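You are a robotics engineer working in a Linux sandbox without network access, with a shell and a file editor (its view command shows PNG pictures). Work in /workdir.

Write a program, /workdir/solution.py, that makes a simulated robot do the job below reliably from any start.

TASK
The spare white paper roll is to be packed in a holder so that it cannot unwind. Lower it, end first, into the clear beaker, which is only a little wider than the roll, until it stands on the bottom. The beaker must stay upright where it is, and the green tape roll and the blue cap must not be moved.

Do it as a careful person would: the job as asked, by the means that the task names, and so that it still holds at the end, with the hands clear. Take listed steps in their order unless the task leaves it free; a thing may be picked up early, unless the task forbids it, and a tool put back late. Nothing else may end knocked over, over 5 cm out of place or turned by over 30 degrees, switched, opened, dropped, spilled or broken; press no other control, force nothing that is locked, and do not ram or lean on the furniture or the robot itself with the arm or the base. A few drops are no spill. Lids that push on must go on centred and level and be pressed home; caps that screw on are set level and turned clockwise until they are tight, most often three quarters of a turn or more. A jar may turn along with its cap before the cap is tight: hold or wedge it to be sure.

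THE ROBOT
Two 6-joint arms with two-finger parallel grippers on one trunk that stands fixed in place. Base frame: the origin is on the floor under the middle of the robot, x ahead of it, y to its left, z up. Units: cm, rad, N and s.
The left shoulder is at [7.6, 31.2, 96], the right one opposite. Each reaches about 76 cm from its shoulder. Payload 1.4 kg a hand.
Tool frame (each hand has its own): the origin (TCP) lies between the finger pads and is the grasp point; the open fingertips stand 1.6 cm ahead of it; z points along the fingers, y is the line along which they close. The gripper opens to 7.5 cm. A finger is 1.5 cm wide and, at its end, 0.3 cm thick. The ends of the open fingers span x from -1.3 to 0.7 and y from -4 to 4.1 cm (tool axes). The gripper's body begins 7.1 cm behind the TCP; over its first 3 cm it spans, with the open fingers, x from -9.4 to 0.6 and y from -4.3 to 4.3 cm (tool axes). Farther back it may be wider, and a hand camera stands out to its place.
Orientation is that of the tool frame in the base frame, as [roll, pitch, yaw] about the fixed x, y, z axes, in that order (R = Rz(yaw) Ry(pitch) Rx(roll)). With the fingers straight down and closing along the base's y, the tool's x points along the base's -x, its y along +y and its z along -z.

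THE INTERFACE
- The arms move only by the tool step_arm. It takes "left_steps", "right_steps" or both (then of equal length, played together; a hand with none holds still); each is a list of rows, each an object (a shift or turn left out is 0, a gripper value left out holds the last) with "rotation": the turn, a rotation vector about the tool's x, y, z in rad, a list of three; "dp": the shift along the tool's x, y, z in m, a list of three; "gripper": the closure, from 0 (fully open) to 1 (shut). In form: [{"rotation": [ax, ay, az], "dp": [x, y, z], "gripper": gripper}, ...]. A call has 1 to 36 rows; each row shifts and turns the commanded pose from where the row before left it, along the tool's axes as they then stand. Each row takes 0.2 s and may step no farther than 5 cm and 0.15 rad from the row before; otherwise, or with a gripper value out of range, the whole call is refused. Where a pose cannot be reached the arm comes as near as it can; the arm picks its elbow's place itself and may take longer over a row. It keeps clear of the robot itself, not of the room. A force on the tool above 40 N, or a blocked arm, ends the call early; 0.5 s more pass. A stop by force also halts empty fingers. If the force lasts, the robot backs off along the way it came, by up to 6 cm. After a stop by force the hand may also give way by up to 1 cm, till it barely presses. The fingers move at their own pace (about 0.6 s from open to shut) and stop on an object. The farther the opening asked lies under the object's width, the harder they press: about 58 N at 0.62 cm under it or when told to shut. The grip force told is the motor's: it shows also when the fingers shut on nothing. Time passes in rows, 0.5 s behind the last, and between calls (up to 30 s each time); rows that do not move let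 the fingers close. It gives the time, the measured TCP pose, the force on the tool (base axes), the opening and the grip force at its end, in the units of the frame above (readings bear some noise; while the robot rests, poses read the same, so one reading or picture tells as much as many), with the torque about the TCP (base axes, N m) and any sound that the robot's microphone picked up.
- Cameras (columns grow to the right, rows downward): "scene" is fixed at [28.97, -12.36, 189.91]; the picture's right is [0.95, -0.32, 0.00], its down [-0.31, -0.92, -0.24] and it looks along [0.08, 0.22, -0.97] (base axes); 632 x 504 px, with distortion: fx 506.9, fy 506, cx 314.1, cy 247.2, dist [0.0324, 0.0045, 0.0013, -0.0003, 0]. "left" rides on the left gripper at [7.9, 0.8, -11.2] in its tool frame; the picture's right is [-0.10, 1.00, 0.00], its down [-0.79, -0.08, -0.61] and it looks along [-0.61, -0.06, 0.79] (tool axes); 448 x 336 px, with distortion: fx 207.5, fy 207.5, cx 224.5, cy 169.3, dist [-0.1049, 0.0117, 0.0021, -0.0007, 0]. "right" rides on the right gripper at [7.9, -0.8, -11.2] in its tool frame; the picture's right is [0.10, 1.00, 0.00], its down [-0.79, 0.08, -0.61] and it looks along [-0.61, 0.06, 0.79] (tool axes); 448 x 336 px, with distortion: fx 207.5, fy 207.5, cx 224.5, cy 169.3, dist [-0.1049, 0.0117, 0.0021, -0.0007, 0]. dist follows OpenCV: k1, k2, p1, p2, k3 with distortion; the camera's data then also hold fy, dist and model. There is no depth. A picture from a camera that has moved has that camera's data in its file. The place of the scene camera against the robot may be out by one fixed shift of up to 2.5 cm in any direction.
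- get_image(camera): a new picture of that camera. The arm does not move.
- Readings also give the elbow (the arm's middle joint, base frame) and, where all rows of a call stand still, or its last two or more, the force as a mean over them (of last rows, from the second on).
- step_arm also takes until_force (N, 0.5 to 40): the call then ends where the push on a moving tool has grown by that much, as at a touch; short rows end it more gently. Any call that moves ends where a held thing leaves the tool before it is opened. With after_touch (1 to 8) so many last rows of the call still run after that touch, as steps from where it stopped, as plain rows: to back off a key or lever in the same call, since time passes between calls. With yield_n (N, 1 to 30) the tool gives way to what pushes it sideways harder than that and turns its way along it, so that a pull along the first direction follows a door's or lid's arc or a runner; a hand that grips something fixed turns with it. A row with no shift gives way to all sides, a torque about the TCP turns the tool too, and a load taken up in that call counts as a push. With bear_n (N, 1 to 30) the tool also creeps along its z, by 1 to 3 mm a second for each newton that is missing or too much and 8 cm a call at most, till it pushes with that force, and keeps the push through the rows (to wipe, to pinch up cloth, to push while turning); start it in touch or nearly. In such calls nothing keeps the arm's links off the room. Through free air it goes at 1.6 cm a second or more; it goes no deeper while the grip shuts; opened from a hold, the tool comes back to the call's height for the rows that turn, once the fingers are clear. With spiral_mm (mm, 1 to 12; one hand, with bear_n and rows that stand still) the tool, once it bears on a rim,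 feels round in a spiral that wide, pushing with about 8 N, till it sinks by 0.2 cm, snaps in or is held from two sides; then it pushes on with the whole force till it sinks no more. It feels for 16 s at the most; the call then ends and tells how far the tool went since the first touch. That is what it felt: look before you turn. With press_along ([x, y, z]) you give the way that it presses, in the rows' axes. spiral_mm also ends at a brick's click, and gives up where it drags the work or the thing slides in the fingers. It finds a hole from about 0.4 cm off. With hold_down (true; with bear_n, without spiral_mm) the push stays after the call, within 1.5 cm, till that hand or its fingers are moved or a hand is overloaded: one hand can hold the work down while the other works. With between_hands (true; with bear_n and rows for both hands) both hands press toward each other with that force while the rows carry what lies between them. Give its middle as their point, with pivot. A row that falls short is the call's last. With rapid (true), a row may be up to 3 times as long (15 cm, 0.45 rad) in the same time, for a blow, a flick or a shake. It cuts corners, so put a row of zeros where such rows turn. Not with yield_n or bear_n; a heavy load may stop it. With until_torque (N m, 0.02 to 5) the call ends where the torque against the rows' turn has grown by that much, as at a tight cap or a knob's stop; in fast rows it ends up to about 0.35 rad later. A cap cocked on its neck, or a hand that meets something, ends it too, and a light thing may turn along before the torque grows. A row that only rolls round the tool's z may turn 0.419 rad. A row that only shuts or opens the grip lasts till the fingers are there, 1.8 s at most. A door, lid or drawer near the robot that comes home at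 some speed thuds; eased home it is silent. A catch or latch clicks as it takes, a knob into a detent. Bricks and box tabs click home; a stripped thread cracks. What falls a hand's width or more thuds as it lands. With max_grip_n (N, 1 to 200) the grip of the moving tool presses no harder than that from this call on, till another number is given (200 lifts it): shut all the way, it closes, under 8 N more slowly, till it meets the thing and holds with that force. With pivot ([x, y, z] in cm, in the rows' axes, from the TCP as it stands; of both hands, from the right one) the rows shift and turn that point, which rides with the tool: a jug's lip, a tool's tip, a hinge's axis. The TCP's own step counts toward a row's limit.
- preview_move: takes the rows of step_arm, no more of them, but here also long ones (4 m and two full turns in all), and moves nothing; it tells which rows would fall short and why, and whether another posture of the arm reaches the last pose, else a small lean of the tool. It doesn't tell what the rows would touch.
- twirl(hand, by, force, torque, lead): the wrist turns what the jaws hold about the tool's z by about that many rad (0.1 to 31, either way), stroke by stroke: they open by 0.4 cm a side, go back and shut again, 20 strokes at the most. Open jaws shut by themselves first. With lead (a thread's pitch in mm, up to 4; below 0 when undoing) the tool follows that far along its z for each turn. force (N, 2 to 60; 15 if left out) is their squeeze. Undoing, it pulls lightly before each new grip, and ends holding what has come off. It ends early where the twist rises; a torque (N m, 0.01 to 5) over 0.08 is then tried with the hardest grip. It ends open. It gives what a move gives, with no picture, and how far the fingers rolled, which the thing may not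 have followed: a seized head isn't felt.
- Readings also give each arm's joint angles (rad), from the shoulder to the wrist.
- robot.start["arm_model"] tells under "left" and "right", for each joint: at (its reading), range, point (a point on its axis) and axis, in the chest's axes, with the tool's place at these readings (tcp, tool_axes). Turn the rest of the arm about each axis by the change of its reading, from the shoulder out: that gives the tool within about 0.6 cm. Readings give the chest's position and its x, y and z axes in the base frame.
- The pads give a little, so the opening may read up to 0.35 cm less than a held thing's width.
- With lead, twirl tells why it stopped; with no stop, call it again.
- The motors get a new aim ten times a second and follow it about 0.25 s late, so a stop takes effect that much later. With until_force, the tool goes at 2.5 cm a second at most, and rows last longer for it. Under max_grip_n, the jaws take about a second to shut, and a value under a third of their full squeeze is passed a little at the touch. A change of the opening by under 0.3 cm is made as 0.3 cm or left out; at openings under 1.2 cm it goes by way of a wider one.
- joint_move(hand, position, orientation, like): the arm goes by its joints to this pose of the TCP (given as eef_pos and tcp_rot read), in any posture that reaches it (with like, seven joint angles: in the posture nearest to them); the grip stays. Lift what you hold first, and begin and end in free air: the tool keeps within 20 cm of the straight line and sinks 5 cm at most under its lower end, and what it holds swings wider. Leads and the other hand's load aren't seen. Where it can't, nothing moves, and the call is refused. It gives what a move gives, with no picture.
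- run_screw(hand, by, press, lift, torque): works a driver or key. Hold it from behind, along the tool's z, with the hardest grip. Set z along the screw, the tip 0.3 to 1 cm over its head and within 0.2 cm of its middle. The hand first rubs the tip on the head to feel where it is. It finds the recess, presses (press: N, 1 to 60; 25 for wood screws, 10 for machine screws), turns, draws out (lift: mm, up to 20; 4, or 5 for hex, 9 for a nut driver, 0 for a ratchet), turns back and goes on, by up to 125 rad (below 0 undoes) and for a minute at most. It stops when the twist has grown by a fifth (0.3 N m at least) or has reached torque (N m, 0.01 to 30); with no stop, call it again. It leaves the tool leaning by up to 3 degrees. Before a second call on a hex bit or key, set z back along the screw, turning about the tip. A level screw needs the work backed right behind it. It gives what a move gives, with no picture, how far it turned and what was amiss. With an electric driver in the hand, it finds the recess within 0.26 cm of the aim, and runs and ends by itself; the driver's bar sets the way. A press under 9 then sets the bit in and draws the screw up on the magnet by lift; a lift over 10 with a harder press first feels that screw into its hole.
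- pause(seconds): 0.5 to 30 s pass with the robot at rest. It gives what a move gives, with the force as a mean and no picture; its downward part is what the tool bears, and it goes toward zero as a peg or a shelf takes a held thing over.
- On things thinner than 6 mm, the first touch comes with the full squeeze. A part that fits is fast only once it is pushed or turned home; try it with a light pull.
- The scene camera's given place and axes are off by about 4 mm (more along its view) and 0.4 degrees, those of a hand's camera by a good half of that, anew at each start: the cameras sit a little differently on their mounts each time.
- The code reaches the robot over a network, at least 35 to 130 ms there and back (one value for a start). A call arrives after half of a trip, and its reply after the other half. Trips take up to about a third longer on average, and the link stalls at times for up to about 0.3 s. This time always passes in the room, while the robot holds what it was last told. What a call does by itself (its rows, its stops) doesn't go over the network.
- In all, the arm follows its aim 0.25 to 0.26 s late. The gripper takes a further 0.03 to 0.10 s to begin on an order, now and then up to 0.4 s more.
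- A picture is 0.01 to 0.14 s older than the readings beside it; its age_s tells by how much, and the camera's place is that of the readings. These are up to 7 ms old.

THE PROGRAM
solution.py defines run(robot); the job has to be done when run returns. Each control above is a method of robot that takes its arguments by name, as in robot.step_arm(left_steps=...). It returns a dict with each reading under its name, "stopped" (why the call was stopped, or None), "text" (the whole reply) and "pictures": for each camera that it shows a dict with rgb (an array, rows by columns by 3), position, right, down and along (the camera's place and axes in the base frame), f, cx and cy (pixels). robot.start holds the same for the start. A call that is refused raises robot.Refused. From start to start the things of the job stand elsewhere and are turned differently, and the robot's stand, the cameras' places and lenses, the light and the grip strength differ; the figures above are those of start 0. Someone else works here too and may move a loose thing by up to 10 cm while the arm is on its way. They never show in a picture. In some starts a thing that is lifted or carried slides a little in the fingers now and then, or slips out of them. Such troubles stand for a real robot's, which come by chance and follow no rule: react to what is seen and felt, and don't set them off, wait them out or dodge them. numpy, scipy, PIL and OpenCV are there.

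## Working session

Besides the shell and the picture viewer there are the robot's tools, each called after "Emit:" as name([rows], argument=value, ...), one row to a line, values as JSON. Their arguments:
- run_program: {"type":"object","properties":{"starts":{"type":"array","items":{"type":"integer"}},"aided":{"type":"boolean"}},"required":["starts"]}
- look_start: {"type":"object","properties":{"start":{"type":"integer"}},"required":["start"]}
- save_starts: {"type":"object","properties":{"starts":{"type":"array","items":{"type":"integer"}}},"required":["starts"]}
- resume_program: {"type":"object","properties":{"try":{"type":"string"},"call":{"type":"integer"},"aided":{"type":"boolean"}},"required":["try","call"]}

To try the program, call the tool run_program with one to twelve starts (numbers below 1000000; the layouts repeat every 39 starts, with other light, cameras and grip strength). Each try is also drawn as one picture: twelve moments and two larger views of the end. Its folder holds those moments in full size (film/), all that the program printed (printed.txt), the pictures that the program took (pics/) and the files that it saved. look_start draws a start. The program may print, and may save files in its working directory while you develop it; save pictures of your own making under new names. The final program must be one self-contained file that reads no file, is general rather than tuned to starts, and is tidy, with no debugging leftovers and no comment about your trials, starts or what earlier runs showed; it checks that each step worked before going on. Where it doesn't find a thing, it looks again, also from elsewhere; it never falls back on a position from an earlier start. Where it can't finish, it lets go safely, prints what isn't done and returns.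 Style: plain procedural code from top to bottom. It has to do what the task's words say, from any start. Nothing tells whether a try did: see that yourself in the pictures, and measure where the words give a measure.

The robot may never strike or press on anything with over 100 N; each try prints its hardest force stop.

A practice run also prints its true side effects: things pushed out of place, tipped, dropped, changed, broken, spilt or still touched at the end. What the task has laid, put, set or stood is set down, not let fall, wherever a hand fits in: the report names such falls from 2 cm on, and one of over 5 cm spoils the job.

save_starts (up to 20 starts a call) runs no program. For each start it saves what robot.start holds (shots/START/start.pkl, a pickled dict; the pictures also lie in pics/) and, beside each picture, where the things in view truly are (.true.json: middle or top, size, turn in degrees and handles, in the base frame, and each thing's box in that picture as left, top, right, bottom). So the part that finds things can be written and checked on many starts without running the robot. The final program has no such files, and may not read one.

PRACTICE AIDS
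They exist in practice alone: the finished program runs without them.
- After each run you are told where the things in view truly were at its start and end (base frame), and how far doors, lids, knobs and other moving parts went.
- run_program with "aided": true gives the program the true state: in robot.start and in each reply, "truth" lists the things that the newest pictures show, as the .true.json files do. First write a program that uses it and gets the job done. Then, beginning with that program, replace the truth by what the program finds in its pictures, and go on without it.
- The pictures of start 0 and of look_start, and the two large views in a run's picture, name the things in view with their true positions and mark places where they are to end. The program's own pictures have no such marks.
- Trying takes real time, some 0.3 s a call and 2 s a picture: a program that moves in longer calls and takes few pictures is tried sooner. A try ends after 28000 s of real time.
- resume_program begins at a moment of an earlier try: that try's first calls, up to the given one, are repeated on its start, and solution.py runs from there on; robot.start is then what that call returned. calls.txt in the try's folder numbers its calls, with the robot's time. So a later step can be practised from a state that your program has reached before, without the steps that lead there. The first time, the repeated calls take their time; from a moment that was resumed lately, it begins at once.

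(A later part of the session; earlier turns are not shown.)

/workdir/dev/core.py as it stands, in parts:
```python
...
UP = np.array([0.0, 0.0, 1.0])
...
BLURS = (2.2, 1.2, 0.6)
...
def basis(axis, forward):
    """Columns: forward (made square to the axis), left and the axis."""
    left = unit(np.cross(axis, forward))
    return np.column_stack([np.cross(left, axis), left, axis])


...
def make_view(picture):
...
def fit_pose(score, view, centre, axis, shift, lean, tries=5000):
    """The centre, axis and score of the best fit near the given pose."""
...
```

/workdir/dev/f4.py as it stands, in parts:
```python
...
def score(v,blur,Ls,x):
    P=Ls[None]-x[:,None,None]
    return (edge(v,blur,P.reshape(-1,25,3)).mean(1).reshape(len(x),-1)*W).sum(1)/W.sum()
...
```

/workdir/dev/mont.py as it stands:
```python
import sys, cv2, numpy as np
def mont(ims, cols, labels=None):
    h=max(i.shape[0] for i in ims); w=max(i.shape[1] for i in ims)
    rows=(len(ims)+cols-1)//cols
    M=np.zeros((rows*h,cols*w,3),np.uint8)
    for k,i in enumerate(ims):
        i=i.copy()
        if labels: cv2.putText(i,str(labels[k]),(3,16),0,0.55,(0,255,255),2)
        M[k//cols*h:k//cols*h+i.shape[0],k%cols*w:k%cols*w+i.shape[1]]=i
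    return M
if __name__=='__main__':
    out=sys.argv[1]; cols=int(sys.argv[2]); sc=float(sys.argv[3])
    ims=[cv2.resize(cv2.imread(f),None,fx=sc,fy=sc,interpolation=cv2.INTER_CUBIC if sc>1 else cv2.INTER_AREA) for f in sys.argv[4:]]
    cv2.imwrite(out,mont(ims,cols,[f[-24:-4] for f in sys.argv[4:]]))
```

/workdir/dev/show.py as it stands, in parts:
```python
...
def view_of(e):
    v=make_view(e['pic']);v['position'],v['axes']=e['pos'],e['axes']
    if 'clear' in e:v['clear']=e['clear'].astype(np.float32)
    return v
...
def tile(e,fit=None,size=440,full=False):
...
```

```bash
cd /workdir; cat dev/wrap.py; cat dev/rep.sh; cat dev/show.py
```

```text
# ================= development wrapper =================
import pickle as _pk, traceback as _tb
np.set_printoptions(precision=2, suppress=True, linewidth=200)
_LOG = []; _S = {"truth": {}, "pic": None, "arm": None}
class _Spy:
    def __init__(s, r): s._r = r; s.start = r.start; s.Refused = r.Refused
    def __getattr__(s, n):
        f = getattr(s._r, n)
        def g(**k):
            r = f(**k)
            if n == "get_image":
                _S["truth"] = {t["name"]: t for t in r.get("truth", [])}; _S["pic"] = r["pictures"][k["camera"]]; _S["cam"] = k["camera"]
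                if k["camera"] == "scene": _LOG.append(dict(kind="scene", cam="scene", pic=_S["pic"], truth=_S["truth"]))
            else:
                _S["t"] = r.get("time")
                if "reach" in r["text"]: print("   !! reach", [l for l in r["text"].split("\n") if "reach" in l])
                if r.get("stopped"): print("   !! stopped", r["stopped"])
                snd = [l for l in r["text"].split("\n") if "sound" in l.lower() or "thud" in l]
                if snd: print("   !! sound", snd)
            return r
        return g
def _true(kind):
    T = _S["truth"]
    if kind == "roll_score" and "paper roll" in T: return np.array(T["paper roll"]["centre"], float) + [0, 0, .03]
    if kind == "beaker_score" and "lab beaker" in T:
        b = T["lab beaker"]; y = np.radians(b["yaw"]); return np.array(b["centre"]) + [.2 * np.cos(y), .2 * np.sin(y), 4.8]
def _wrap(name, after=None, before=None):
    f = globals()[name]
    def g(*a, **k):
        if before: before(*a, **k)
        r = f(*a, **k)
        if after: after(r, *a, **k)
        return r
    globals()[name] = g
_wrap("hand_view", lambda r, arm, *a: _S.update(arm=arm))
def _fit(r, score, view, centre, axis, shift, lean, tries=0):
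    if tries == 400: return
    t = _true(score.__name__); arm = _S["arm"]; hand = _S["cam"] != "scene"
    w, wa = from_tool(arm, *r[:2]) if hand else r[:2]
    p, pa = from_tool(arm, centre, axis) if hand else (centre, axis)
    print(f"  fit#{len(_LOG)} {_S['cam']} {score.__name__[:4]} s={r[2]:.2f} at", w, "moved", w - p, "daxis", wa - pa, "err", None if t is None else w - t)
    _LOG.append(dict(kind=score.__name__, cam=_S["cam"], pic=_S["pic"], pos=view["position"], axes=view["axes"], clear=view["clear"] > .5, prior=(centre, axis, shift, lean), fit=r, truth=_S["truth"],
                     q=joints(arm) if hand else None, errors=arm["errors"].copy() if hand else None, held=arm["held"] if hand else None, true=t))
_wrap("fit_pose", _fit)
def _scan(r, score, view, *a):
    t = _true(score.__name__); print(f"  scan#{len(_LOG)}", score.__name__, r[0], r[1], "s=%.2f" % r[2], "err", None if t is None else r[0] - t)
    _LOG.append(dict(kind=score.__name__, cam=_S["cam"], pic=_S["pic"], pos=view["position"], axes=view["axes"], clear=view["clear"] > .5, prior=None, fit=r, truth=_S["truth"], true=t))
_wrap("scan_bench", _scan)
_wrap("calibrate_arm", lambda r, arm: print("     errors", np.degrees(arm["errors"][:6]), arm["errors"][6:], "thing", arm["sightings"][-1][0]["centre"]))
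_E = []
_wrap("move", lambda r, arm, p, a: _E.append(tool_pose(arm)[0] - p))
_wrap("settle", lambda r, arm, p, a, w=0: print("  settle", p, [round(float(np.linalg.norm(e)), 2) for e in _E], "first", _E[0], "last", _E[-1], "F", reading(arm, "force"), "q3 %.2f" % joints(arm)[2], "pitch %.1f" % np.degrees(np.arcsin(-a[2, 2]))), lambda *a: _E.clear())
_settle = settle
def settle(arm, p, a, w):
    try: return _settle(arm, p, a, w)
    except RuntimeError:
        print("  FAILED settle", p, np.array(_E).round(2).tolist(), "F", reading(arm, "force"), "q", joints(arm), "goal", joints_for(arm, p, a), "aim", arm["aim"], "sag", arm["sag"] * 1000); raise
_wrap("check_held", lambda r, arm: print("  held", arm["name"], arm["held"][0], "pitch %.1f depth %.2f w" % (grip_pitch(arm["held"]), grip_depth(arm["held"])), reading(arm, "gripper_width"), "t", _S["t"]))
_wrap("plan_pick", lambda r, *a: print("  plan", r))
_wrap("calibrate_camera", lambda r, arm: print("  camera", arm["camera"][0]))
def _opening(arm, w):
    if 5.6 < w < 5.99 and "truth" in arm["robot"].start:
        v = hand_view(arm); r, b = _true("roll_score"), _true("beaker_score")
        _LOG.append(dict(kind="none", cam=_S["cam"], pic=_S["pic"], pos=v["position"], axes=v["axes"], truth=_S["truth"], q=joints(arm), held=arm["held"], true=r))
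        if r is not None and b is not None: print("  RELEASE roll-rim", r - b, "tilts", _S["truth"]["paper roll"]["tilt"], _S["truth"]["lab beaker"]["tilt"], "fall %.1f" % (r[2] - 93.25), "meant", from_tool(arm, *arm["held"])[0] - arm["sightings"][-1][0]["centre"])
_wrap("set_opening", lambda r, arm, w: print("  opening", w, reading(arm, "gripper_width")), _opening)
for _n in ("pick", "hand_over", "survey", "lower_in", "close_in"):
    _wrap(_n, None, lambda *a, _n=_n: print("==", _n, _S.get("t")))
_run = run
def run(robot):
    import io, contextlib, sys
    out = io.StringIO()
    with contextlib.redirect_stdout(out):
        try: _run(_Spy(robot))
        except Exception: _tb.print_exc(file=sys.stdout)
    open("out.txt", "w").write(out.getvalue())
    print("\n".join(l[:150] for l in out.getvalue().split("\n") if any(k in l for k in ("RELEASE", "TROUBLE", "!!", "Error", "plan", "Trouble", "Done", "Not done"))))
    _pk.dump(_LOG, open("log.pkl", "wb"))
#!/bin/sh
# short report of runs matching a prefix
cd /workdir; for r in runs/$1*; do echo "## $r"; grep -E "RELEASE|TROUBLE|!!|== (pick|hand_over)|Error|plan|beak|held|NOTE" $r/out.txt | sed 's/lean[^t]*t /t /; s/np.float64//g; s/array//g' | cut -c1-${2:-170}; done
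import sys,pickle;sys.path.insert(0,'dev')
from core import *
from mont import mont
def view_of(e):
    v=make_view(e['pic']);v['position'],v['axes']=e['pos'],e['axes']
    if 'clear' in e:v['clear']=e['clear'].astype(np.float32)
    return v
def outline(v,kind,c,a):
    c,a=c[None],a[None];near,side,rise,away=facing_camera(v,c,a);ang=np.linspace(-np.pi,np.pi,41)[None];s=np.linspace(0,1,10)[:,None]
    if kind=='roll_score':
        half=np.arccos(np.minimum(ROLL_R/away,.999));t=np.linspace(-1,1,17)
        A,B=[ring(c+k*a*ROLL_H/2,near,side,ROLL_R,half*t)[0] for k in(-1,1)]
        return np.vstack([A,B,A[0]*s+B[0]*(1-s),A[-1]*s+B[-1]*(1-s)])
    e=ring(c,near,side,WALL_R,np.arccos(np.minimum(WALL_R/away,.999))*[-1,1])[0]
    return np.vstack([ring(c,near,side,RIM_R,ang)[0],e[0]-9*s*a,e[1]-9*s*a])
def tile(e,fit=None,size=440,full=False):
    v=view_of(e);rgb=e['pic']['rgb'][...,::-1];fit=fit or e.get('fit')
    if fit is None or full: ctr,half=np.array([224,168.]),224
    if fit is not None:
        px=project(v,outline(v,e['kind'],fit[0],fit[1]))
        if not full: ctr=(px.min(0)+px.max(0))/2;half=max((px.max(0)-px.min(0)).max()*.5+25,45)
    S=size/2/half;M=np.array([[S,0,size/2-S*ctr[0]],[0,S,size/2-S*ctr[1]]])
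    im=cv2.warpAffine(np.ascontiguousarray(rgb),M,(size,size),flags=cv2.INTER_CUBIC)
    if fit is not None:
        for p in px@M[:,:2].T+M[:,2]: cv2.circle(im,(int(p[0]*8),int(p[1]*8)),10,(0,0,255),-1,cv2.LINE_AA,3)
    return im
if __name__=='__main__':
    import glob
    ims=[];lab=[];full='-f' in sys.argv
    for a in [a for a in sys.argv[1:] if a!='-f']:
        run,ks=a.split(':');L=pickle.load(open(glob.glob(f'runs/{run}/log.pkl')[0],'rb'))
        for k in (range(len(L)) if ks=='' else map(int,ks.split(','))): ims.append(tile(L[k],full=full));lab.append(f'{run[-8:]} #{k}')
    cv2.imwrite('dev/m.png',mont(ims,min(4,len(ims)),lab))
```

```bash
cd /workdir; cat runs/014_start20/out.txt | cut -c1-260; cat runs/014_start20/printed.txt | tail -5; ls runs/014_start20
```

```text
  camera [  8.02   0.63 -11.26]
  camera [  8.14  -0.85 -11.4 ]
  scan#1 roll_score [62.95  8.11 92.85] [-0. -0.  1.] s=2.87 err [ 1.15 -0.29  0.02]
  scan#2 beaker_score [80.64 -7.76 99.5 ] [-0.  0.  1.] s=1.38 err [ 0.66 -0.25  0.  ]
== survey 22.8
  fit#3 left roll s=2.77 at [62.67  8.87 93.08] moved [-0.28  0.76  0.23] daxis [-0.03 -0.04 -0.  ] err [0.87 0.47 0.25]
     errors [ 0.03  0.02  0.01  0.26 -1.34 -2.21] [0.81 0.19 0.04] thing [62.93  8.1  92.85]
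  fit#4 left roll s=2.86 at [62.86  7.93 92.72] moved [-0.07 -0.17 -0.13] daxis [-0.   -0.01 -0.  ] err [ 1.06 -0.47 -0.11]
     errors [ 0.04  0.02  0.03  0.08 -1.25 -2.77] [0.75 0.39 0.14] thing [62.93  8.09 92.85]
  plan ((array([ 0.93, -0.37,  0.  ]), 50, 2.5), False)
== survey 69.2
  fit#5 right beak s=2.19 at [81.83 -7.94 95.75] moved [ 1.19 -0.18 -3.75] daxis [ 0.04  0.   -0.  ] err [ 1.85 -0.42 -3.75]
     errors [ 0.01 -0.66 -1.04 -1.07  0.16 -0.25] [-1.66 -0.08  0.99] thing [80.69 -7.76 99.5 ]
  fit#6 right beak s=2.74 at [ 79.9   -7.68 100.73] moved [-0.78  0.08  1.23] daxis [-0.01 -0.03 -0.  ] err [-0.08 -0.17  1.23]
     errors [ 0.06 -0.03 -0.48 -2.11 -1.6  -0.18] [-1.15  0.4   0.73] thing [80.67 -7.79 99.5 ]
== pick 116.5
== close_in 127.8
  settle [59.76  9.34 99.78] [0.33] first [-0.29  0.13 -0.1 ] last [-0.29  0.13 -0.1 ] F [-4.8  1.9 -0.8] q3 0.82 pitch 50.0
  fit#7 left roll s=2.65 at [62.78  8.11 93.  ] moved [-0.16  0.02  0.15] daxis [-0.01 -0.01 -0.  ] err [ 0.98 -0.29  0.17]
     errors [ 0.05  0.08  0.04 -0.02 -1.55 -2.85] [0.81 0.52 0.12] thing [62.93  8.08 92.85]
  settle [62.55  8.23 98.28] [0.2] first [ 0.03 -0.14  0.13] last [ 0.03 -0.14  0.13] F [-4.3  1.4 -0.6] q3 0.31 pitch 50.0
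  fit#8 left roll s=2.54 at [62.7   8.08 92.8 ] moved [-0.23  0.   -0.05] daxis [-0.01  0.   -0.  ] err [ 0.9  -0.32 -0.03]
     errors [ 0.06 -0.19  0.72 -0.25 -2.02 -2.5 ] [1.06 0.59 0.25] thing [62.92  8.07 92.85]
  settle [62.54  8.22 94.78] [0.43, 0.28, 0.28, 0.17, 0.13] first [-0.09 -0.01 -0.42] last [-0.03 -0.09  0.08] F [ 8.3 -3.7  0.4] q3 0.75 pitch 50.0
  fit#9 left roll s=1.84 at [62.91  7.98 93.06] moved [-0.01 -0.1   0.21] daxis [ 0. -0. -0.] err [ 1.11 -0.42  0.23]
     errors [ 0.07 -0.03  0.87 -0.67 -2.37 -2.29] [0.98 0.75 0.32] thing [62.92  8.06 92.85]
  opening 6 6.01
  opening 0 5.37
  fit#10 left roll s=1.66 at [62.88  8.   92.95] moved [-0.02 -0.01  0.1 ] daxis [ 0.01 -0.01 -0.  ] err [ 1.08 -0.4   0.02]
  held left [ 0.8  -0.02  1.7 ] pitch 49.1 depth 2.61 w 5.37 t 147.7
  fit#11 left roll s=1.68 at [ 61.86   8.45 105.5 ] moved [ 0.01 -0.02  0.01] daxis [-0.  0. -0.] err [ 1.36 -0.35  0.07]
  held left [ 0.78 -0.02  1.71] pitch 49.3 depth 2.61 w 5.37 t 150.7
== hand_over 150.7
  fit#12 left roll s=2.00 at [ 52.89  -9.89 117.14] moved [ 0.01  0.07 -0.05] daxis [-0.    0.   -0.01] err [ 1.09 -0.29  0.51]
  held left [ 0.82 -0.02  1.64] pitch 49.7 depth 2.65 w 5.37 t 161.2
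  fit#13 right roll s=0.95 at [ 52.5   -9.42 116.49] moved [-0.39  0.46 -0.65] daxis [-0.05 -0.02  0.01] err [ 0.7   0.28 -0.04]
== close_in 174.7
  settle [ 51.87 -16.86 116.5 ] [0.19] first [-0.03  0.05  0.18] last [-0.03  0.05  0.18] F [ 5.4 -1.1  2.9] q3 0.98 pitch 41.0
  fit#14 right roll s=1.92 at [ 52.42  -9.45 116.54] moved [-0.08 -0.03  0.04] daxis [-0.04  0.   -0.02] err [0.62 0.25 0.11]
  settle [ 52.82 -13.92 115.26] [0.2] first [ 0.01  0.03 -0.19] last [ 0.01  0.03 -0.19] F [-0.1 -0.9 -0.3] q3 1.04 pitch 41.1
  fit#15 right roll s=1.79 at [ 52.53  -9.6  116.52] moved [ 0.11 -0.15 -0.02] daxis [-0.02  0.   -0.01] err [0.73 0.1  0.09]
  settle [ 52.44 -12.45 116.19] [0.06] first [ 0.01  0.05 -0.03] last [ 0.01  0.05 -0.03] F [-1.1 -1.2 -3.9] q3 1.00 pitch 41.0
  fit#16 right roll s=1.87 at [ 52.42  -9.64 116.5 ] moved [-0.1  -0.04 -0.02] daxis [-0.    0.   -0.01] err [0.62 0.06 0.07]
  opening 6 6.01
  opening 0 5.37
  fit#17 right roll s=1.69 at [ 52.48  -9.6  116.53] moved [0.03 0.04 0.01] daxis [ 0.  0. -0.] err [0.68 0.1  0.1 ]
  held right [2.22 0.03 1.58] pitch 1.7 depth 1.18 w 5.37 t 189.5
  opening 7.5 7.48
  fit#18 right roll s=1.92 at [ 52.45  -9.64 116.57] moved [-0.01 -0.03  0.05] daxis [ 0.02  0.02 -0.02] err [0.75 0.06 0.24]
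  held right [2.22 0.02 1.52] pitch -0.2 depth 1.18 w 5.37 t 219.5
== lower_in 219.5
TROUBLE the right hand doesn't get to its place
  opening 7.5 7.48
  plan ((array([ 0.93, -0.37,  0.  ]), 50, 2.5), False)
TROUBLE the right hand doesn't get to its place
calls.txt
film
film.png
log.pkl
out.txt
pics
printed.txt
solution.py
```

```bash
cd /workdir; cat > dev/q1.py <<'E'
import pickle,glob,numpy as np
np.set_printoptions(precision=1,suppress=True,linewidth=200)
for r in sorted(glob.glob('runs/01[1-4]*')):
    try: L=pickle.load(open(r+'/log.pkl','rb'))
    except Exception as e: continue
    P={}
    for e in L:
        for n,t in (e.get('truth') or {}).items():
            if 'centre' in t: P.setdefault(n,[]).append(t['centre'])
    print(r,{n:round(float(np.linalg.norm(np.ptp(np.array(p),axis=0))),1) for n,p in P.items() if n!='paper roll'})
E
python3 dev/q1.py; python3 - <<'E'
import json,glob,numpy as np
rows=[]
for s in range(39):
    T=json.load(open(glob.glob(f'/workdir/shots/{s}/pics/*scene.true.json')[0]))
    T=T if isinstance(T,list) else T.get('things',T)
    d={t['name']:t for t in T}
    b=np.array(d['lab beaker']['centre'][:2]);r=np.array(d['paper roll']['centre'][:2])
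    f=lambda p,s:np.linalg.norm(p-[6,30*s])
    print(s,'roll',r,'L %.1f R %.1f'%(f(r,1),f(r,-1)),'beaker',b,'L %.1f R %.1f'%(f(b,1),f(b,-1)),'gap %.1f'%np.linalg.norm(r-b))
E
```

```text
runs/011_start1 {'lab beaker': 0.0, 'insulating tape': 0.0, 'cap': 0.0, 'blue crate': 0.0}
runs/011_start12 {'lab beaker': 0.0, 'insulating tape': 0.0, 'cap': 0.0, 'blue crate': 0.0}
runs/011_start2 {'lab beaker': 0.0, 'insulating tape': 0.0, 'cap': 0.0, 'blue crate': 0.0}
runs/011_start3 {'lab beaker': 0.0, 'insulating tape': 0.0, 'cap': 0.0, 'blue crate': 0.0}
runs/011_start4 {'lab beaker': 0.0, 'insulating tape': 0.0, 'cap': 0.0, 'blue crate': 0.0}
runs/011_start5 {'lab beaker': 0.0, 'insulating tape': 0.0, 'cap': 0.0, 'blue crate': 0.0}
runs/012_start2 {'lab beaker': 0.0, 'insulating tape': 0.0, 'cap': 0.0, 'blue crate': 0.0}
runs/012_start27 {'lab beaker': 0.0, 'insulating tape': 0.0, 'cap': 0.0, 'blue crate': 0.0}
runs/012_start5 {'lab beaker': 0.0, 'insulating tape': 0.0, 'cap': 0.0, 'blue crate': 0.0}
runs/013_start1 {'lab beaker': 0.0, 'insulating tape': 0.0, 'cap': 0.0, 'blue crate': 0.0}
runs/013_start12 {'lab beaker': 0.1, 'insulating tape': 0.0, 'cap': 0.0, 'blue crate': 0.0}
runs/013_start4 {'lab beaker': 0.1, 'insulating tape': 0.0, 'cap': 0.0, 'blue crate': 0.0}
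runs/013_start5 {'lab beaker': 0.1, 'insulating tape': 0.0, 'cap': 0.0, 'blue crate': 0.0}
runs/014_start0 {'lab beaker': 0.0, 'insulating tape': 0.0, 'cap': 0.0, 'blue crate': 0.0}
runs/014_start1 {'lab beaker': 0.4, 'insulating tape': 0.0, 'cap': 0.0, 'blue crate': 0.0}
runs/014_start10 {'lab beaker': 0.0, 'insulating tape': 0.0, 'cap': 0.0, 'blue crate': 0.0}
runs/014_start14 {'lab beaker': 0.0, 'insulating tape': 0.0, 'cap': 0.0, 'blue crate': 0.0}
runs/014_start20 {'lab beaker': 0.0, 'insulating tape': 0.0, 'cap': 0.0}
runs/014_start27 {'lab beaker': 0.5, 'insulating tape': 0.0, 'cap': 0.0, 'blue crate': 0.0}
runs/014_start28 {'lab beaker': 0.0, 'insulating tape': 0.0, 'cap': 0.0, 'blue crate': 0.0}
runs/014_start3 {'lab beaker': 0.0, 'insulating tape': 0.0, 'cap': 0.0, 'blue crate': 0.0}
runs/014_start6 {'lab beaker': 0.1, 'insulating tape': 0.0, 'cap': 0.0, 'blue crate': 0.0}
runs/014_start7 {'lab beaker': 0.2, 'insulating tape': 0.0, 'cap': 0.0, 'blue crate': 0.0}
runs/014_start8 {'lab beaker': 0.6, 'insulating tape': 0.0, 'cap': 0.0, 'blue crate': 0.0}
runs/014_start9 {'lab beaker': 0.4, 'insulating tape': 0.0, 'cap': 0.0, 'blue crate': 0.0}
0 roll [59.7 26. ] L 53.8 R 77.6 beaker [51.4 14.1] L 48.1 R 63.3 gap 14.5
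1 roll [68.6 13.3] L 64.8 R 76.1 beaker [69.1 -7.9] L 73.6 R 66.9 gap 21.2
2 roll [55.2 20.2] L 50.2 R 70.3 beaker [64.2  1.2] L 64.9 R 66.0 gap 21.0
3 roll [50.7 15.8] L 46.9 R 64.0 beaker [69.4  3.3] L 68.8 R 71.6 gap 22.5
4 roll [57.1 34. ] L 51.3 R 81.9 beaker [54.9 16.1] L 50.8 R 67.2 gap 18.0
5 roll [56.8 10. ] L 54.6 R 64.7 beaker [63.  -2.4] L 65.6 R 63.3 gap 13.9
6 roll [57.4 24.4] L 51.7 R 74.8 beaker [66.2 -2.9] L 68.6 R 66.0 gap 28.7
7 roll [69.5 15.9] L 65.0 R 78.4 beaker [58.2 -3. ] L 61.8 R 58.8 gap 22.0
8 roll [51.6 33.7] L 45.7 R 78.3 beaker [49.3  2.9] L 51.1 R 54.4 gap 30.9
9 roll [60.8 15.7] L 56.6 R 71.4 beaker [64.7  1.8] L 65.1 R 66.8 gap 14.4
10 roll [52.8 24.9] L 47.1 R 72.1 beaker [49.4 -4.3] L 55.3 R 50.4 gap 29.4
11 roll [65.1 12.1] L 61.8 R 72.6 beaker [ 71.3 -11.2] L 77.2 R 68.0 gap 24.1
12 roll [61.  14.4] L 57.2 R 70.7 beaker [78.  -4.1] L 79.7 R 76.5 gap 25.1
13 roll [66.3 14.5] L 62.3 R 74.9 beaker [ 68.  -16.9] L 77.7 R 63.4 gap 31.4
14 roll [59.8 20.6] L 54.6 R 73.9 beaker [80.3 -8.6] L 83.7 R 77.3 gap 35.7
15 roll [55.4  9.9] L 53.3 R 63.5 beaker [66.6  3.6] L 66.1 R 69.3 gap 12.9
16 roll [60.8 28.9] L 54.8 R 80.5 beaker [67.  -5.9] L 70.8 R 65.6 gap 35.3
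17 roll [58.2 21.4] L 52.9 R 73.3 beaker [57.8  9.8] L 55.6 R 65.3 gap 11.6
18 roll [53.9 12.9] L 50.9 R 64.3 beaker [71.4  1.2] L 71.5 R 72.5 gap 21.1
19 roll [65.9 24.8] L 60.1 R 81.2 beaker [67.5  5.6] L 66.2 R 71.1 gap 19.3
20 roll [61.8  8.4] L 59.8 R 67.7 beaker [79.8 -7.6] L 82.8 R 77.1 gap 24.1
21 roll [62.4 21.1] L 57.1 R 76.1 beaker [ 69.4 -14.1] L 77.2 R 65.4 gap 35.9
22 roll [65.4 19.4] L 60.3 R 77.3 beaker [76.2 -3.2] L 77.7 R 75.1 gap 25.0
23 roll [56.3 21.9] L 50.9 R 72.3 beaker [54.1 -2.2] L 57.9 R 55.6 gap 24.2
24 roll [59.2 35.7] L 53.5 R 84.5 beaker [51.4 16.2] L 47.5 R 64.8 gap 21.0
25 roll [71.4 19.6] L 66.2 R 82.1 beaker [54.6 -3.4] L 59.0 R 55.4 gap 28.5
26 roll [63.4 30.4] L 57.4 R 83.3 beaker [59.6  8.6] L 57.7 R 66.1 gap 22.1
27 roll [55.1 11.8] L 52.4 R 64.5 beaker [61.5  1.7] L 62.3 R 63.9 gap 12.0
28 roll [59.3 30.2] L 53.3 R 80.4 beaker [77.3 -0.2] L 77.4 R 77.3 gap 35.3
29 roll [58.6 15.3] L 54.6 R 69.4 beaker [59.2 -6.4] L 64.5 R 58.2 gap 21.7
30 roll [65.8 23.6] L 60.1 R 80.3 beaker [73.3 -3.1] L 75.0 R 72.5 gap 27.7
31 roll [59.7  6.1] L 58.8 R 64.7 beaker [49.7 -3.3] L 54.9 R 51.2 gap 13.7
32 roll [49.5  5.7] L 49.8 R 56.3 beaker [58.4 -9.9] L 65.9 R 56.1 gap 18.0
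33 roll [63.3 21.3] L 58.0 R 76.9 beaker [61.3  3.7] L 61.2 R 64.8 gap 17.7
34 roll [58.1 14.3] L 54.4 R 68.4 beaker [62.3 -7.1] L 67.4 R 60.8 gap 21.8
35 roll [51.2 23.6] L 45.7 R 70.1 beaker [60.1 19. ] L 55.2 R 73.0 gap 10.0
36 roll [64.  24.5] L 58.3 R 79.6 beaker [53.6 15.6] L 49.7 R 65.9 gap 13.7
37 roll [53.8 28.9] L 47.8 R 75.9 beaker [ 68.5 -15.3] L 77.2 R 64.2 gap 46.6
38 roll [55.4 15.9] L 51.4 R 67.4 beaker [62.3  1.7] L 63.0 R 64.6 gap 15.8
```

```bash
cd /workdir; for r in runs/013* runs/014*; do echo "## $r"; sed -n '/== lower_in/,$p' $r/out.txt | grep -E "fit#|held|RELEASE|opening|TROUBLE" | cut -c1-190; done
```

```text
## runs/013_start1
## runs/013_start12
  fit#19 right roll s=1.24 at [ 77.2   -4.61 103.54] moved [ 0.04 -0.03  0.03] daxis [-0.04 -0.   -0.  ] err [-0.8  -0.31  0.31]
  held right [ 2.34 -0.04  1.45] pitch -1.4 depth 1.06 w 5.36 t 201.5
  fit#20 right beak s=0.65 at [77.55 -4.43 99.85] moved [0.4  0.16 0.35] daxis [ 0. -0. -0.] err [-0.63 -0.24  0.35]
  RELEASE roll-rim [-0.08 -0.11 -1.37] tilts 179 0 fall 4.9 meant [-0.04  0.05 -1.31]
  opening 5.95 5.96
  opening 4.5 4.47
  opening 7.5 7.46
## runs/013_start4
  fit#12 left roll s=1.68 at [ 53.49  16.99 103.6 ] moved [-0.04  0.    0.  ] daxis [ 0.01 -0.01 -0.  ] err [-0.91  0.99  0.07]
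  held left [ 2.1  -0.01  2.55] pitch 40.6 depth 1.06 w 5.35 t 97.3
  fit#13 left beak s=2.26 at [53.56 17.1  99.58] moved [-0.12  0.02  0.08] daxis [ 0. -0. -0.] err [-1.14  1.    0.08]
  RELEASE roll-rim [-0.1   0.1  -2.37] tilts 1 0 fall 4.0 meant [-0.   -0.01 -2.13]
  opening 5.95 5.45
  opening 4.5 4.46
  opening 7.5 7.49
## runs/013_start5
  fit#19 right roll s=1.26 at [ 62.6   -3.08 103.39] moved [ 0.02 -0.   -0.  ] daxis [ 0.01  0.01 -0.  ] err [ 0.1  -0.38  0.06]
  held right [ 1.86 -0.01  2.09] pitch 31.2 depth 1.48 w 5.38 t 198.7
  fit#20 right beak s=1.70 at [62.79 -2.95 99.53] moved [ 0.04 -0.05  0.03] daxis [ 0.01  0.   -0.  ] err [-0.01 -0.52  0.03]
  RELEASE roll-rim [-0.   -0.18 -1.37] tilts 179 0 fall 4.9 meant [ 0.17 -0.   -1.4 ]
  opening 5.95 5.75
  opening 4.5 4.47
  opening 7.5 7.46
## runs/014_start0
  fit#12 left roll s=1.28 at [ 50.5   13.92 103.29] moved [-0.04  0.01  0.  ] daxis [ 0.  0. -0.] err [-0.6   0.02  0.06]
  held left [ 1.71 -0.    2.33] pitch 41.0 depth 1.50 w 5.39 t 113.0
  fit#13 left beak s=1.54 at [50.7  14.07 99.56] moved [-0.12  0.05  0.06] daxis [ 0.01 -0.   -0.  ] err [-0.85  0.1   0.06]
  RELEASE roll-rim [-0.15  0.13 -1.57] tilts 1 0 fall 4.7 meant [-0.03  0.04 -1.56]
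  opening 5.95 5.56
  opening 4.5 4.55
  opening 7.5 7.49
## runs/014_start1
  fit#35 right roll s=1.07 at [ 67.9   -7.69 103.89] moved [-0.05 -0.01  0.08] daxis [-0.03 -0.01 -0.  ] err [-1.1   0.11  0.06]
  held right [1.98 0.01 2.  ] pitch 26.7 depth 1.40 w 5.35 t 517.4
  fit#36 right beak s=1.09 at [67.99 -7.96 99.55] moved [-0.12 -0.07  0.05] daxis [-0.01  0.   -0.  ] err [-1.3   0.02  0.05]
  RELEASE roll-rim [-0.08 -0.02 -1.67] tilts 179 0 fall 4.6 meant [ 0.02  0.02 -1.56]
  opening 5.95 5.98
  opening 4.5 4.48
  opening 7.5 7.46
## runs/014_start10
  fit#12 left roll s=1.61 at [ 48.25  -4.33 103.55] moved [ 0.   -0.03  0.  ] daxis [ 0. -0. -0.] err [-0.75 -0.03  0.12]
  held left [ 1.48 -0.02  2.26] pitch 41.5 depth 1.72 w 5.41 t 123.0
  fit#13 left beak s=2.00 at [48.33 -4.23 99.61] moved [0.03 0.22 0.11] daxis [ 0.    0.01 -0.  ] err [-0.89 -0.02  0.11]
TROUBLE the left hand doesn't get to its place
## runs/014_start14
  fit#19 right roll s=1.86 at [ 79.26 -10.14 103.52] moved [-0.01  0.02 -0.  ] daxis [-0.01  0.    0.  ] err [-0.44 -1.24  0.19]
  held right [2.4  0.02 1.46] pitch 2.3 depth 1.01 w 5.37 t 222.8
  fit#20 right beak s=1.07 at [ 79.8  -10.09  99.8 ] moved [0.5 0.1 0.3] daxis [ 0.  0. -0.] err [-0.42 -1.31  0.3 ]
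  RELEASE roll-rim [-0.12 -0.02 -1.47] tilts 178 0 fall 4.8 meant [ 0.05  0.03 -1.53]
  opening 5.95 5.97
  opening 4.5 4.47
  opening 7.5 7.47
## runs/014_start20
TROUBLE the right hand doesn't get to its place
  opening 7.5 7.48
## runs/014_start27
  fit#23 left roll s=1.35 at [ 59.34   1.29 103.08] moved [-0.31  0.12 -0.54] daxis [ 0.05 -0.03 -0.  ] err [-1.76 -0.31  0.05]
  held left [ 2.47 -0.03  2.41] pitch 32.9 depth 0.80 w 5.32 t 227.3
  fit#24 left beak s=1.74 at [59.56  1.26 99.54] moved [-0.11  0.05  0.04] daxis [ 0.01 -0.   -0.  ] err [-1.91 -0.24  0.04]
  RELEASE roll-rim [-0.08  0.1  -2.37] tilts 0 0 fall 3.9 meant [ 0.02  0.05 -2.26]
  opening 5.95 5.76
  opening 4.5 4.48
  opening 7.5 7.48
## runs/014_start28
  fit#19 right roll s=1.88 at [ 77.34   0.25 103.75] moved [ 0.01  0.   -0.  ] daxis [-0.01 -0.   -0.  ] err [0.64 0.65 0.32]
  held right [ 2.35 -0.    1.44] pitch 2.3 depth 1.05 w 5.38 t 225.3
  fit#20 right beak s=0.89 at [77.82  0.36 99.87] moved [0.41 0.2  0.37] daxis [-0. -0. -0.] err [0.61 0.73 0.37]
  RELEASE roll-rim [-0.11 -0.02 -1.67] tilts 179 0 fall 4.6 meant [-0.04  0.1  -1.59]
  opening 5.95 5.98
  opening 4.5 4.46
  opening 7.5 7.46
## runs/014_start3
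  fit#19 right roll s=1.01 at [ 68.54   3.22 103.44] moved [-0.    0.   -0.01] daxis [ 0.  0. -0.] err [-0.36 -0.18  0.11]
  held right [2.33 0.   1.54] pitch 12.2 depth 1.12 w 5.4 t 230.9
  fit#20 right beak s=1.18 at [69.07  3.33 99.37] moved [ 0.37  0.24 -0.13] daxis [ 0.01 -0.01 -0.  ] err [-0.42 -0.15 -0.13]
  RELEASE roll-rim [ 0.01 -0.28 -1.57] tilts 179 0 fall 4.7 meant [ 0.12 -0.05 -1.56]
  opening 5.95 5.89
  opening 4.5 4.48
  opening 7.5 7.49
## runs/014_start6
  fit#19 right roll s=1.16 at [ 65.86  -3.64 103.49] moved [-0.08  0.    0.02] daxis [-0.01 -0.    0.  ] err [-0.04 -0.74 -0.04]
  held right [1.95 0.03 1.91] pitch 25.1 depth 1.45 w 5.38 t 216.5
  fit#20 right beak s=1.20 at [66.03 -3.8  99.51] moved [-0.03 -0.12  0.01] daxis [-0. -0. -0.] err [-0.34 -0.79  0.01]
  RELEASE roll-rim [-0.27 -0.09 -1.47] tilts 178 0 fall 4.8 meant [ 0.02  0.1  -1.38]
  opening 5.95 5.58
  opening 4.5 4.54
  opening 7.5 7.5
## runs/014_start7
  fit#30 right roll s=1.12 at [ 57.61  -3.11 102.81] moved [-0.12 -0.07 -0.5 ] daxis [0.   0.01 0.  ] err [-0.49  0.49 -0.32]
  held right [ 2.07 -0.02  2.92] pitch 34.6 depth 0.85 w 5.36 t 341.5
  fit#31 right beak s=1.48 at [57.59 -2.92 99.24] moved [-0.41  0.04 -0.26] daxis [-0.01 -0.   -0.  ] err [-0.81  0.04 -0.26]
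  RELEASE roll-rim [ 0.   -0.33 -1.67] tilts 174 1 fall 4.7 meant [ 0.28  0.1  -1.86]
  opening 5.95 5.93
  opening 4.5 4.52
  opening 7.5 7.49
## runs/014_start8
  fit#12 left roll s=1.56 at [ 49.46   2.79 103.53] moved [-0.05 -0.01  0.03] daxis [-0.04  0.03 -0.  ] err [ 0.36 -0.01  0.2 ]
  held left [ 1.89 -0.04  2.36] pitch 43.7 depth 1.35 w 5.38 t 124.3
  fit#13 left beak s=1.72 at [49.38  2.81 99.7 ] moved [-0.26  0.07  0.2 ] daxis [-0.  0. -0.] err [0.17 0.09 0.2 ]
  RELEASE roll-rim [-0.01 -0.02 -1.87] tilts 3 0 fall 4.4 meant [ 0.01 -0.04 -1.7 ]
  opening 5.95 5.98
  opening 4.5 4.48
  opening 7.5 7.49
## runs/014_start9
  fit#22 right roll s=1.12 at [ 63.71   3.11 103.42] moved [-0.02 -0.01 -0.06] daxis [ 0.03  0.02 -0.  ] err [-0.89  1.31 -0.11]
  held right [ 2.03 -0.    2.2 ] pitch 26.4 depth 1.26 w 5.4 t 235.3
  fit#23 right beak s=1.65 at [63.69  3.1  99.49] moved [-0.14  0.01 -0.01] daxis [ 0.   -0.01 -0.  ] err [-1.13  1.13 -0.01]
  RELEASE roll-rim [ 0.09  0.04 -1.87] tilts 177 0 fall 4.5 meant [ 0.03 -0.05 -1.7 ]
  opening 5.95 6.0
  opening 4.5 4.49
  opening 7.5 7.49
```

```bash
cd /workdir; nproc; cat > dev/q2.py <<'E'
import sys,pickle,glob,json,time;sys.path.insert(0,'dev')
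from core import *
from multiprocessing import Pool
np.set_printoptions(precision=2,suppress=True,linewidth=200)
def cands(score,view,z,step,n=6):
    x,y=np.meshgrid(np.arange(35,95,step),np.arange(-40,56,step))
    spots=np.column_stack([x.ravel(),y.ravel(),np.full(x.size,z)])
    s=np.concatenate([score(view,BLURS[1],p,np.tile(UP,(len(p),1))) for p in np.array_split(spots,len(spots)//2000+1)])
    F=[]
    for _ in range(n):
        sp=spots[s.argmax()];s[np.linalg.norm(spots-sp,axis=1)<4]=-np.inf
        F.append(fit_pose(score,view,sp,UP,[.8,.8,.01],.001,400))
    return F
def job(a):
    name,pic,T=a;v=make_view(pic);out=name
    for sc,z,st,nm in((roll_score,92.85,.7,'paper roll'),(beaker_score,99.5,.4,'lab beaker')):
        t=np.array(T[nm]['centre'][:2]);F=cands(sc,v,z,st)
        tr=[f for f in F if np.linalg.norm(f[0][:2]-t)<4.5];fa=[f for f in F if np.linalg.norm(f[0][:2]-t)>=4.5]
        b=max(fa,key=lambda f:f[2])
        out+=' | %s true %.2f false %.2f %s'%(nm[-4:],max([f[2] for f in tr]+[0]),b[2],b[0][:2])
    return out+' rollz %.1f'%T['paper roll']['centre'][2]
if __name__=='__main__':
    J=[]
    for s in range(39):
        st=pickle.load(open(f'shots/{s}/start.pkl','rb'))
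        T=json.load(open(glob.glob(f'shots/{s}/pics/*scene.true.json')[0]));T=T if isinstance(T,list) else T.get('things',T)
        J.append((str(s),st['pictures']['scene'],{t['name']:t for t in T}))
    for r in sorted(glob.glob('runs/01[34]*')):
        for k,e in enumerate(pickle.load(open(r+'/log.pkl','rb'))):
            if e['kind']=='scene' and 'paper roll' in e['truth']:J.append((f'{r[5:]}#{k}',e['pic'],e['truth']))
    with Pool(4) as p:
        for o in p.imap(job,J):print(o)
E
time python3 dev/q2.py
```

```text
2
0 | roll true 2.99 false 1.64 [ 70.04 -32.84] | aker true 1.16 false 0.71 [37.26  5.66] rollz 92.8
1 | roll true 3.16 false 1.79 [ 93.97 -22.7 ] | aker true 1.69 false 0.82 [ 77.48 -25.57] rollz 92.8
2 | roll true 3.09 false 0.98 [36.35 10.13] | aker true 1.52 false 0.82 [84.39 47.43] rollz 92.8
3 | roll true 3.19 false 1.26 [39.73 -1.99] | aker true 1.67 false 0.77 [40.91 10.41] rollz 92.8
4 | roll true 3.19 false 1.29 [71.33 27.87] | aker true 1.67 false 0.73 [ 66.6  -16.76] rollz 92.8
5 | roll true 2.85 false 1.46 [35.54 43.54] | aker true 1.89 false 0.86 [40.98 41.33] rollz 92.8
6 | roll true 3.30 false 1.42 [74.08 20.41] | aker true 1.99 false 0.76 [41.29 10.87] rollz 92.8
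7 | roll true 3.22 false 1.80 [ 72.74 -27.56] | aker true 1.70 false 0.73 [ 75.24 -35.97] rollz 92.8
8 | roll true 3.14 false 1.47 [ 60.27 -19.  ] | aker true 1.48 false 0.92 [81.52 51.99] rollz 92.8
9 | roll true 3.21 false 1.28 [ 93.99 -11.58] | aker true 1.46 false 0.68 [41.3  17.21] rollz 92.8
10 | roll true 3.24 false 1.90 [39.08 -2.85] | aker true 1.70 false 0.65 [38.26 10.68] rollz 92.8
11 | roll true 3.13 false 1.33 [ 37.74 -29.5 ] | aker true 1.66 false 0.77 [ 76.46 -37.67] rollz 92.8
12 | roll true 3.16 false 1.78 [78.75  5.07] | aker true 1.88 false 0.83 [47.28 -2.15] rollz 92.8
13 | roll true 3.17 false 1.54 [ 58.76 -40.28] | aker true 1.82 false 0.81 [63.34  3.23] rollz 92.8
14 | roll true 3.03 false 1.39 [ 44.92 -18.83] | aker true 1.53 false 0.76 [45.98 -6.56] rollz 92.8
15 | roll true 3.24 false 1.67 [ 73.41 -25.08] | aker true 1.53 false 0.79 [ 74.   -23.44] rollz 92.8
16 | roll true 3.24 false 1.58 [ 85.89 -17.71] | aker true 1.72 false 0.78 [41.22 11.47] rollz 92.8
17 | roll true 3.03 false 1.52 [ 41.46 -19.59] | aker true 1.54 false 0.72 [91.4  31.97] rollz 92.8
18 | roll true 2.95 false 1.63 [ 74.69 -16.08] | aker true 1.56 false 0.88 [47.2  13.11] rollz 92.8
19 | roll true 3.14 false 1.56 [74.84 23.1 ] | aker true 1.64 false 0.90 [44.08  9.99] rollz 92.8
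20 | roll true 2.87 false 1.20 [76.85 12.21] | aker true 1.41 false 0.80 [ 53.98 -15.53] rollz 92.8
21 | roll true 3.19 false 1.34 [ 89.63 -31.4 ] | aker true 1.73 false 0.69 [ 83.53 -40.16] rollz 92.8
22 | roll true 3.39 false 1.68 [ 80.36 -33.38] | aker true 1.60 false 0.82 [51.2   3.95] rollz 92.8
23 | roll true 3.22 false 1.40 [ 56.69 -27.32] | aker true 1.99 false 0.75 [ 84.9  -16.66] rollz 92.8
24 | roll true 3.19 false 1.27 [ 73.33 -20.18] | aker true 1.63 false 0.79 [94.57 32.79] rollz 92.8
25 | roll true 3.12 false 1.62 [ 54.14 -19.84] | aker true 1.65 false 0.80 [ 85.01 -22.89] rollz 92.8
26 | roll true 3.20 false 1.79 [37.17  6.56] | aker true 1.81 false 0.99 [ 64.99 -27.31] rollz 92.8
27 | roll true 3.30 false 1.73 [ 66.17 -24.91] | aker true 1.36 false 0.80 [ 71.02 -17.54] rollz 92.8
28 | roll true 3.28 false 1.64 [80.09 35.07] | aker true 1.61 false 0.94 [ 79.37 -17.03] rollz 92.8
29 | roll true 3.24 false 1.80 [ 39.36 -40.67] | aker true 1.57 false 0.74 [68.15 31.13] rollz 92.8
30 | roll true 3.13 false 1.67 [ 51.15 -23.86] | aker true 2.19 false 1.00 [ 56.22 -21.8 ] rollz 92.8
31 | roll true 3.15 false 1.37 [89.44  4.91] | aker true 1.54 false 0.77 [92.56 -1.16] rollz 92.8
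32 | roll true 3.18 false 1.31 [66.18 22.31] | aker true 2.61 false 0.80 [ 79.43 -38.56] rollz 92.8
33 | roll true 3.17 false 1.85 [ 74.36 -24.91] | aker true 1.57 false 0.77 [ 83.01 -17.36] rollz 92.8
34 | roll true 3.23 false 1.57 [ 88.3  -21.89] | aker true 1.90 false 0.85 [ 58.44 -14.89] rollz 92.8
35 | roll true 2.97 false 1.23 [41.82 -5.42] | aker true 2.36 false 0.88 [43.79  7.36] rollz 92.8
36 | roll true 3.45 false 1.60 [ 74.28 -23.  ] | aker true 1.65 false 0.72 [46.29 13.21] rollz 92.8
37 | roll true 3.61 false 1.93 [53.41 22.73] | aker true 2.15 false 0.80 [ 45.31 -14.37] rollz 92.8
38 | roll true 3.24 false 1.40 [ 91.08 -15.41] | aker true 1.80 false 0.71 [ 67.89 -16.08] rollz 92.8
013_start1#0 | roll true 3.16 false 1.82 [ 93.99 -22.67] | aker true 1.68 false 0.82 [ 77.47 -25.57] rollz 92.8
013_start12#0 | roll true 3.15 false 1.76 [78.75  5.08] | aker true 1.86 false 0.83 [47.27 -2.15] rollz 92.8
013_start12#22 | roll true 3.20 false 1.78 [77.46  8.98] | aker true 1.71 false 0.83 [47.27 -2.16] rollz 93.2
013_start4#0 | roll true 3.20 false 1.28 [71.33 27.85] | aker true 1.65 false 0.72 [ 66.6  -16.76] rollz 92.8
013_start4#15 | roll true 2.66 false 1.28 [71.34 27.86] | aker true 1.46 false 0.73 [ 66.59 -16.76] rollz 93.2
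013_start5#0 | roll true 2.84 false 1.40 [80.63 13.01] | aker true 1.86 false 0.85 [40.98 41.33] rollz 92.8
013_start5#22 | roll true 2.49 false 1.39 [80.65 13.01] | aker true 1.71 false 0.85 [40.98 41.34] rollz 93.2
014_start0#0 | roll true 3.01 false 1.64 [ 70.08 -32.84] | aker true 1.17 false 0.72 [37.27  5.64] rollz 92.8
014_start0#15 | roll true 2.60 false 1.64 [ 70.05 -32.84] | aker true 1.16 false 0.72 [37.27  5.65] rollz 93.2
014_start1#0 | roll true 3.16 false 1.82 [ 93.99 -22.67] | aker true 1.69 false 0.81 [ 77.48 -25.58] rollz 92.8
014_start1#8 | roll true 3.17 false 1.80 [ 94.01 -22.64] | aker true 1.69 false 0.80 [ 77.5  -25.59] rollz 92.8
014_start1#16 | roll true 3.17 false 1.87 [ 93.99 -22.67] | aker true 1.69 false 0.80 [ 77.48 -25.58] rollz 92.8
014_start1#38 | roll true 2.66 false 1.89 [ 93.98 -22.67] | aker true 1.77 false 0.81 [ 77.48 -25.58] rollz 93.2
014_start10#0 | roll true 3.24 false 1.80 [39.17 -2.7 ] | aker true 1.74 false 0.67 [38.09  4.01] rollz 92.8
014_start14#0 | roll true 3.03 false 1.43 [35.57 22.66] | aker true 1.56 false 0.75 [45.96 -6.58] rollz 92.8
014_start14#22 | roll true 2.29 false 1.38 [35.54 22.61] | aker true 1.76 false 0.75 [45.97 -6.57] rollz 93.2
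014_start20#0 | roll true 2.87 false 1.22 [76.84 12.18] | aker true 1.38 false 0.81 [ 53.98 -15.53] rollz 92.8
014_start27#0 | roll true 3.31 false 1.69 [ 66.24 -24.86] | aker true 1.36 false 0.81 [ 71.02 -17.54] rollz 92.8
014_start27#11 | roll true 3.29 false 1.71 [ 66.17 -24.88] | aker true 1.36 false 0.81 [ 71.02 -17.54] rollz 92.8
014_start27#26 | roll true 2.81 false 1.70 [ 66.16 -24.87] | aker true 1.25 false 0.80 [ 71.02 -17.54] rollz 93.2
014_start28#0 | roll true 3.28 false 1.64 [80.08 35.07] | aker true 1.60 false 0.91 [ 78.98 -16.98] rollz 92.8
014_start28#22 | roll true 2.65 false 1.64 [80.06 35.07] | aker true 1.47 false 0.91 [ 78.98 -16.98] rollz 93.2
014_start3#0 | roll true 3.21 false 1.24 [72.28 29.92] | aker true 1.65 false 0.76 [40.95 10.4 ] rollz 92.8
014_start3#22 | roll true 2.94 false 1.21 [72.3  29.94] | aker true 1.64 false 0.76 [40.93 10.4 ] rollz 93.2
014_start6#0 | roll true 3.30 false 1.42 [74.07 20.41] | aker true 2.00 false 0.76 [41.28 10.88] rollz 92.8
014_start6#22 | roll true 3.28 false 1.43 [74.09 20.41] | aker true 1.73 false 0.75 [41.28 10.88] rollz 93.2
014_start7#0 | roll true 3.23 false 1.79 [ 72.74 -27.54] | aker true 1.69 false 0.69 [45.89  1.2 ] rollz 92.8
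014_start7#11 | roll true 3.24 false 1.78 [ 72.73 -27.56] | aker true 1.68 false 0.70 [45.91  1.19] rollz 92.8
014_start7#33 | roll true 2.86 false 1.79 [ 72.73 -27.56] | aker true 1.77 false 0.74 [ 44.67 -25.26] rollz 93.2
014_start8#0 | roll true 3.14 false 1.24 [ 65.38 -14.14] | aker true 1.45 false 0.91 [81.47 51.96] rollz 92.8
014_start8#15 | roll true 2.72 false 1.27 [ 65.34 -14.14] | aker true 1.55 false 0.92 [81.49 51.98] rollz 93.2
014_start9#0 | roll true 3.21 false 1.23 [ 93.87 -11.69] | aker true 1.49 false 0.68 [75.69 27.9 ] rollz 92.8
014_start9#25 | roll true 2.65 false 1.29 [ 93.89 -11.58] | aker true 1.48 false 0.68 [41.36 17.26] rollz 93.2
real	5m2.076s
user	9m38.332s
sys	0m12.163s
```

```bash
cd /workdir; cat > dev/q3.py <<'E'
import sys,pickle,glob;sys.path.insert(0,'dev')
from core import *
import core
from show import view_of
from multiprocessing import Pool
np.set_printoptions(precision=2,suppress=True,linewidth=200)
def job(a):
    name,e=a;v=view_of(e);sc=getattr(core,e['kind']);c,ax,shift,lean=e['prior'];rng=np.random.default_rng(len(name)+int(e['fit'][2]*100))
    B=basis(ax,np.array([0,0,1.]));out=[]
    for k in range(2):
        an=rng.uniform(0,6.28);d=rng.uniform(max(1.3*shift+1.5,3),10)
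        f=fit_pose(sc,v,c+d*(np.cos(an)*B[:,0]+np.sin(an)*B[:,1]),ax,shift,lean,3000);out.append(f[2])
    return e['kind'][:4],float(shift),e['held'] is not None,e['fit'][2],out,name
if __name__=='__main__':
    J=[]
    for r in sorted(glob.glob('runs/01[34]*')):
        for k,e in enumerate(pickle.load(open(r+'/log.pkl','rb'))):
            if e['kind'] in('roll_score','beaker_score') and e['cam']!='scene' and np.ndim(e['prior'][2])==0:J.append((f'{r[5:]}#{k}',e))
    with Pool(2) as p:R=p.map(job,J)
    for key in sorted({r[:3] for r in R}):
        t=np.sort([r[3] for r in R if r[:3]==key]);f=np.sort([x for r in R if r[:3]==key for x in r[4]])[::-1]
        print(key,len(t),'true low',t[:7],'med %.2f'%np.median(t),'| false high',f[:7],'med %.2f'%np.median(f))
    print([ (r[5],round(float(r[3]),2)) for r in R if r[3]<1.3 and r[0]=='roll'])
E
time python3 dev/q3.py
```

```text
('beak', 0.8, True) 14 true low [0.65 0.89 1.07 1.09 1.18 1.2  1.48] med 1.51 | false high [0.96 0.86 0.79 0.76 0.76 0.7  0.68] med 0.50
('beak', 2.5, False) 28 true low [1.39 1.42 1.57 1.72 1.75 1.85 2.05] med 2.36 | false high [1.57 1.46 1.43 1.17 1.16 1.   0.92] med 0.53
('beak', 5.0, False) 10 true low [1.04 2.19 2.29 2.41 2.46 2.59 2.72] med 2.53 | false high [1.91 1.79 1.65 1.44 1.29 1.19 1.18] med 1.01
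('roll', 0.7, False) 30 true low [0.74 0.8  1.33 1.37 1.4  1.44 1.46] med 1.74 | false high [1.41 0.97 0.97 0.81 0.73 0.71 0.7 ] med -0.05
('roll', 1.0, False) 27 true low [1.31 1.45 1.49 1.64 1.79 1.86 1.87] med 2.03 | false high [1.48 1.42 1.35 1.28 1.24 1.22 0.99] med 0.22
('roll', 2.0, False) 29 true low [1.38 1.68 1.68 1.69 1.81 1.81 1.86] med 2.22 | false high [1.77 1.68 1.59 1.36 1.24 1.12 1.11] med 0.35
('roll', 2.5, False) 23 true low [2.34 2.38 2.43 2.51 2.63 2.66 2.68] med 2.74 | false high [2.15 1.93 1.87 1.44 1.42 1.23 0.72] med 0.30
('roll', 3.0, False) 10 true low [0.95 1.05 1.08 1.15 1.19 2.02 2.07] med 1.61 | false high [1.92 1.86 1.48 1.45 1.3  1.16 1.04] med 0.78
('roll', 5.0, False) 16 true low [2.41 2.46 2.47 2.56 2.61 2.62 2.63] med 2.66 | false high [2.69 2.65 2.63 2.57 2.49 2.21 1.8 ] med 0.73
[('013_start12#13', 1.05), ('014_start14#13', 1.15), ('014_start20#13', 0.95), ('014_start28#13', 1.19), ('014_start3#13', 1.08), ('014_start7#9', 0.8), ('014_start7#20', 0.74)]
real	1m58.760s
user	3m48.251s
sys	0m1.090s
```

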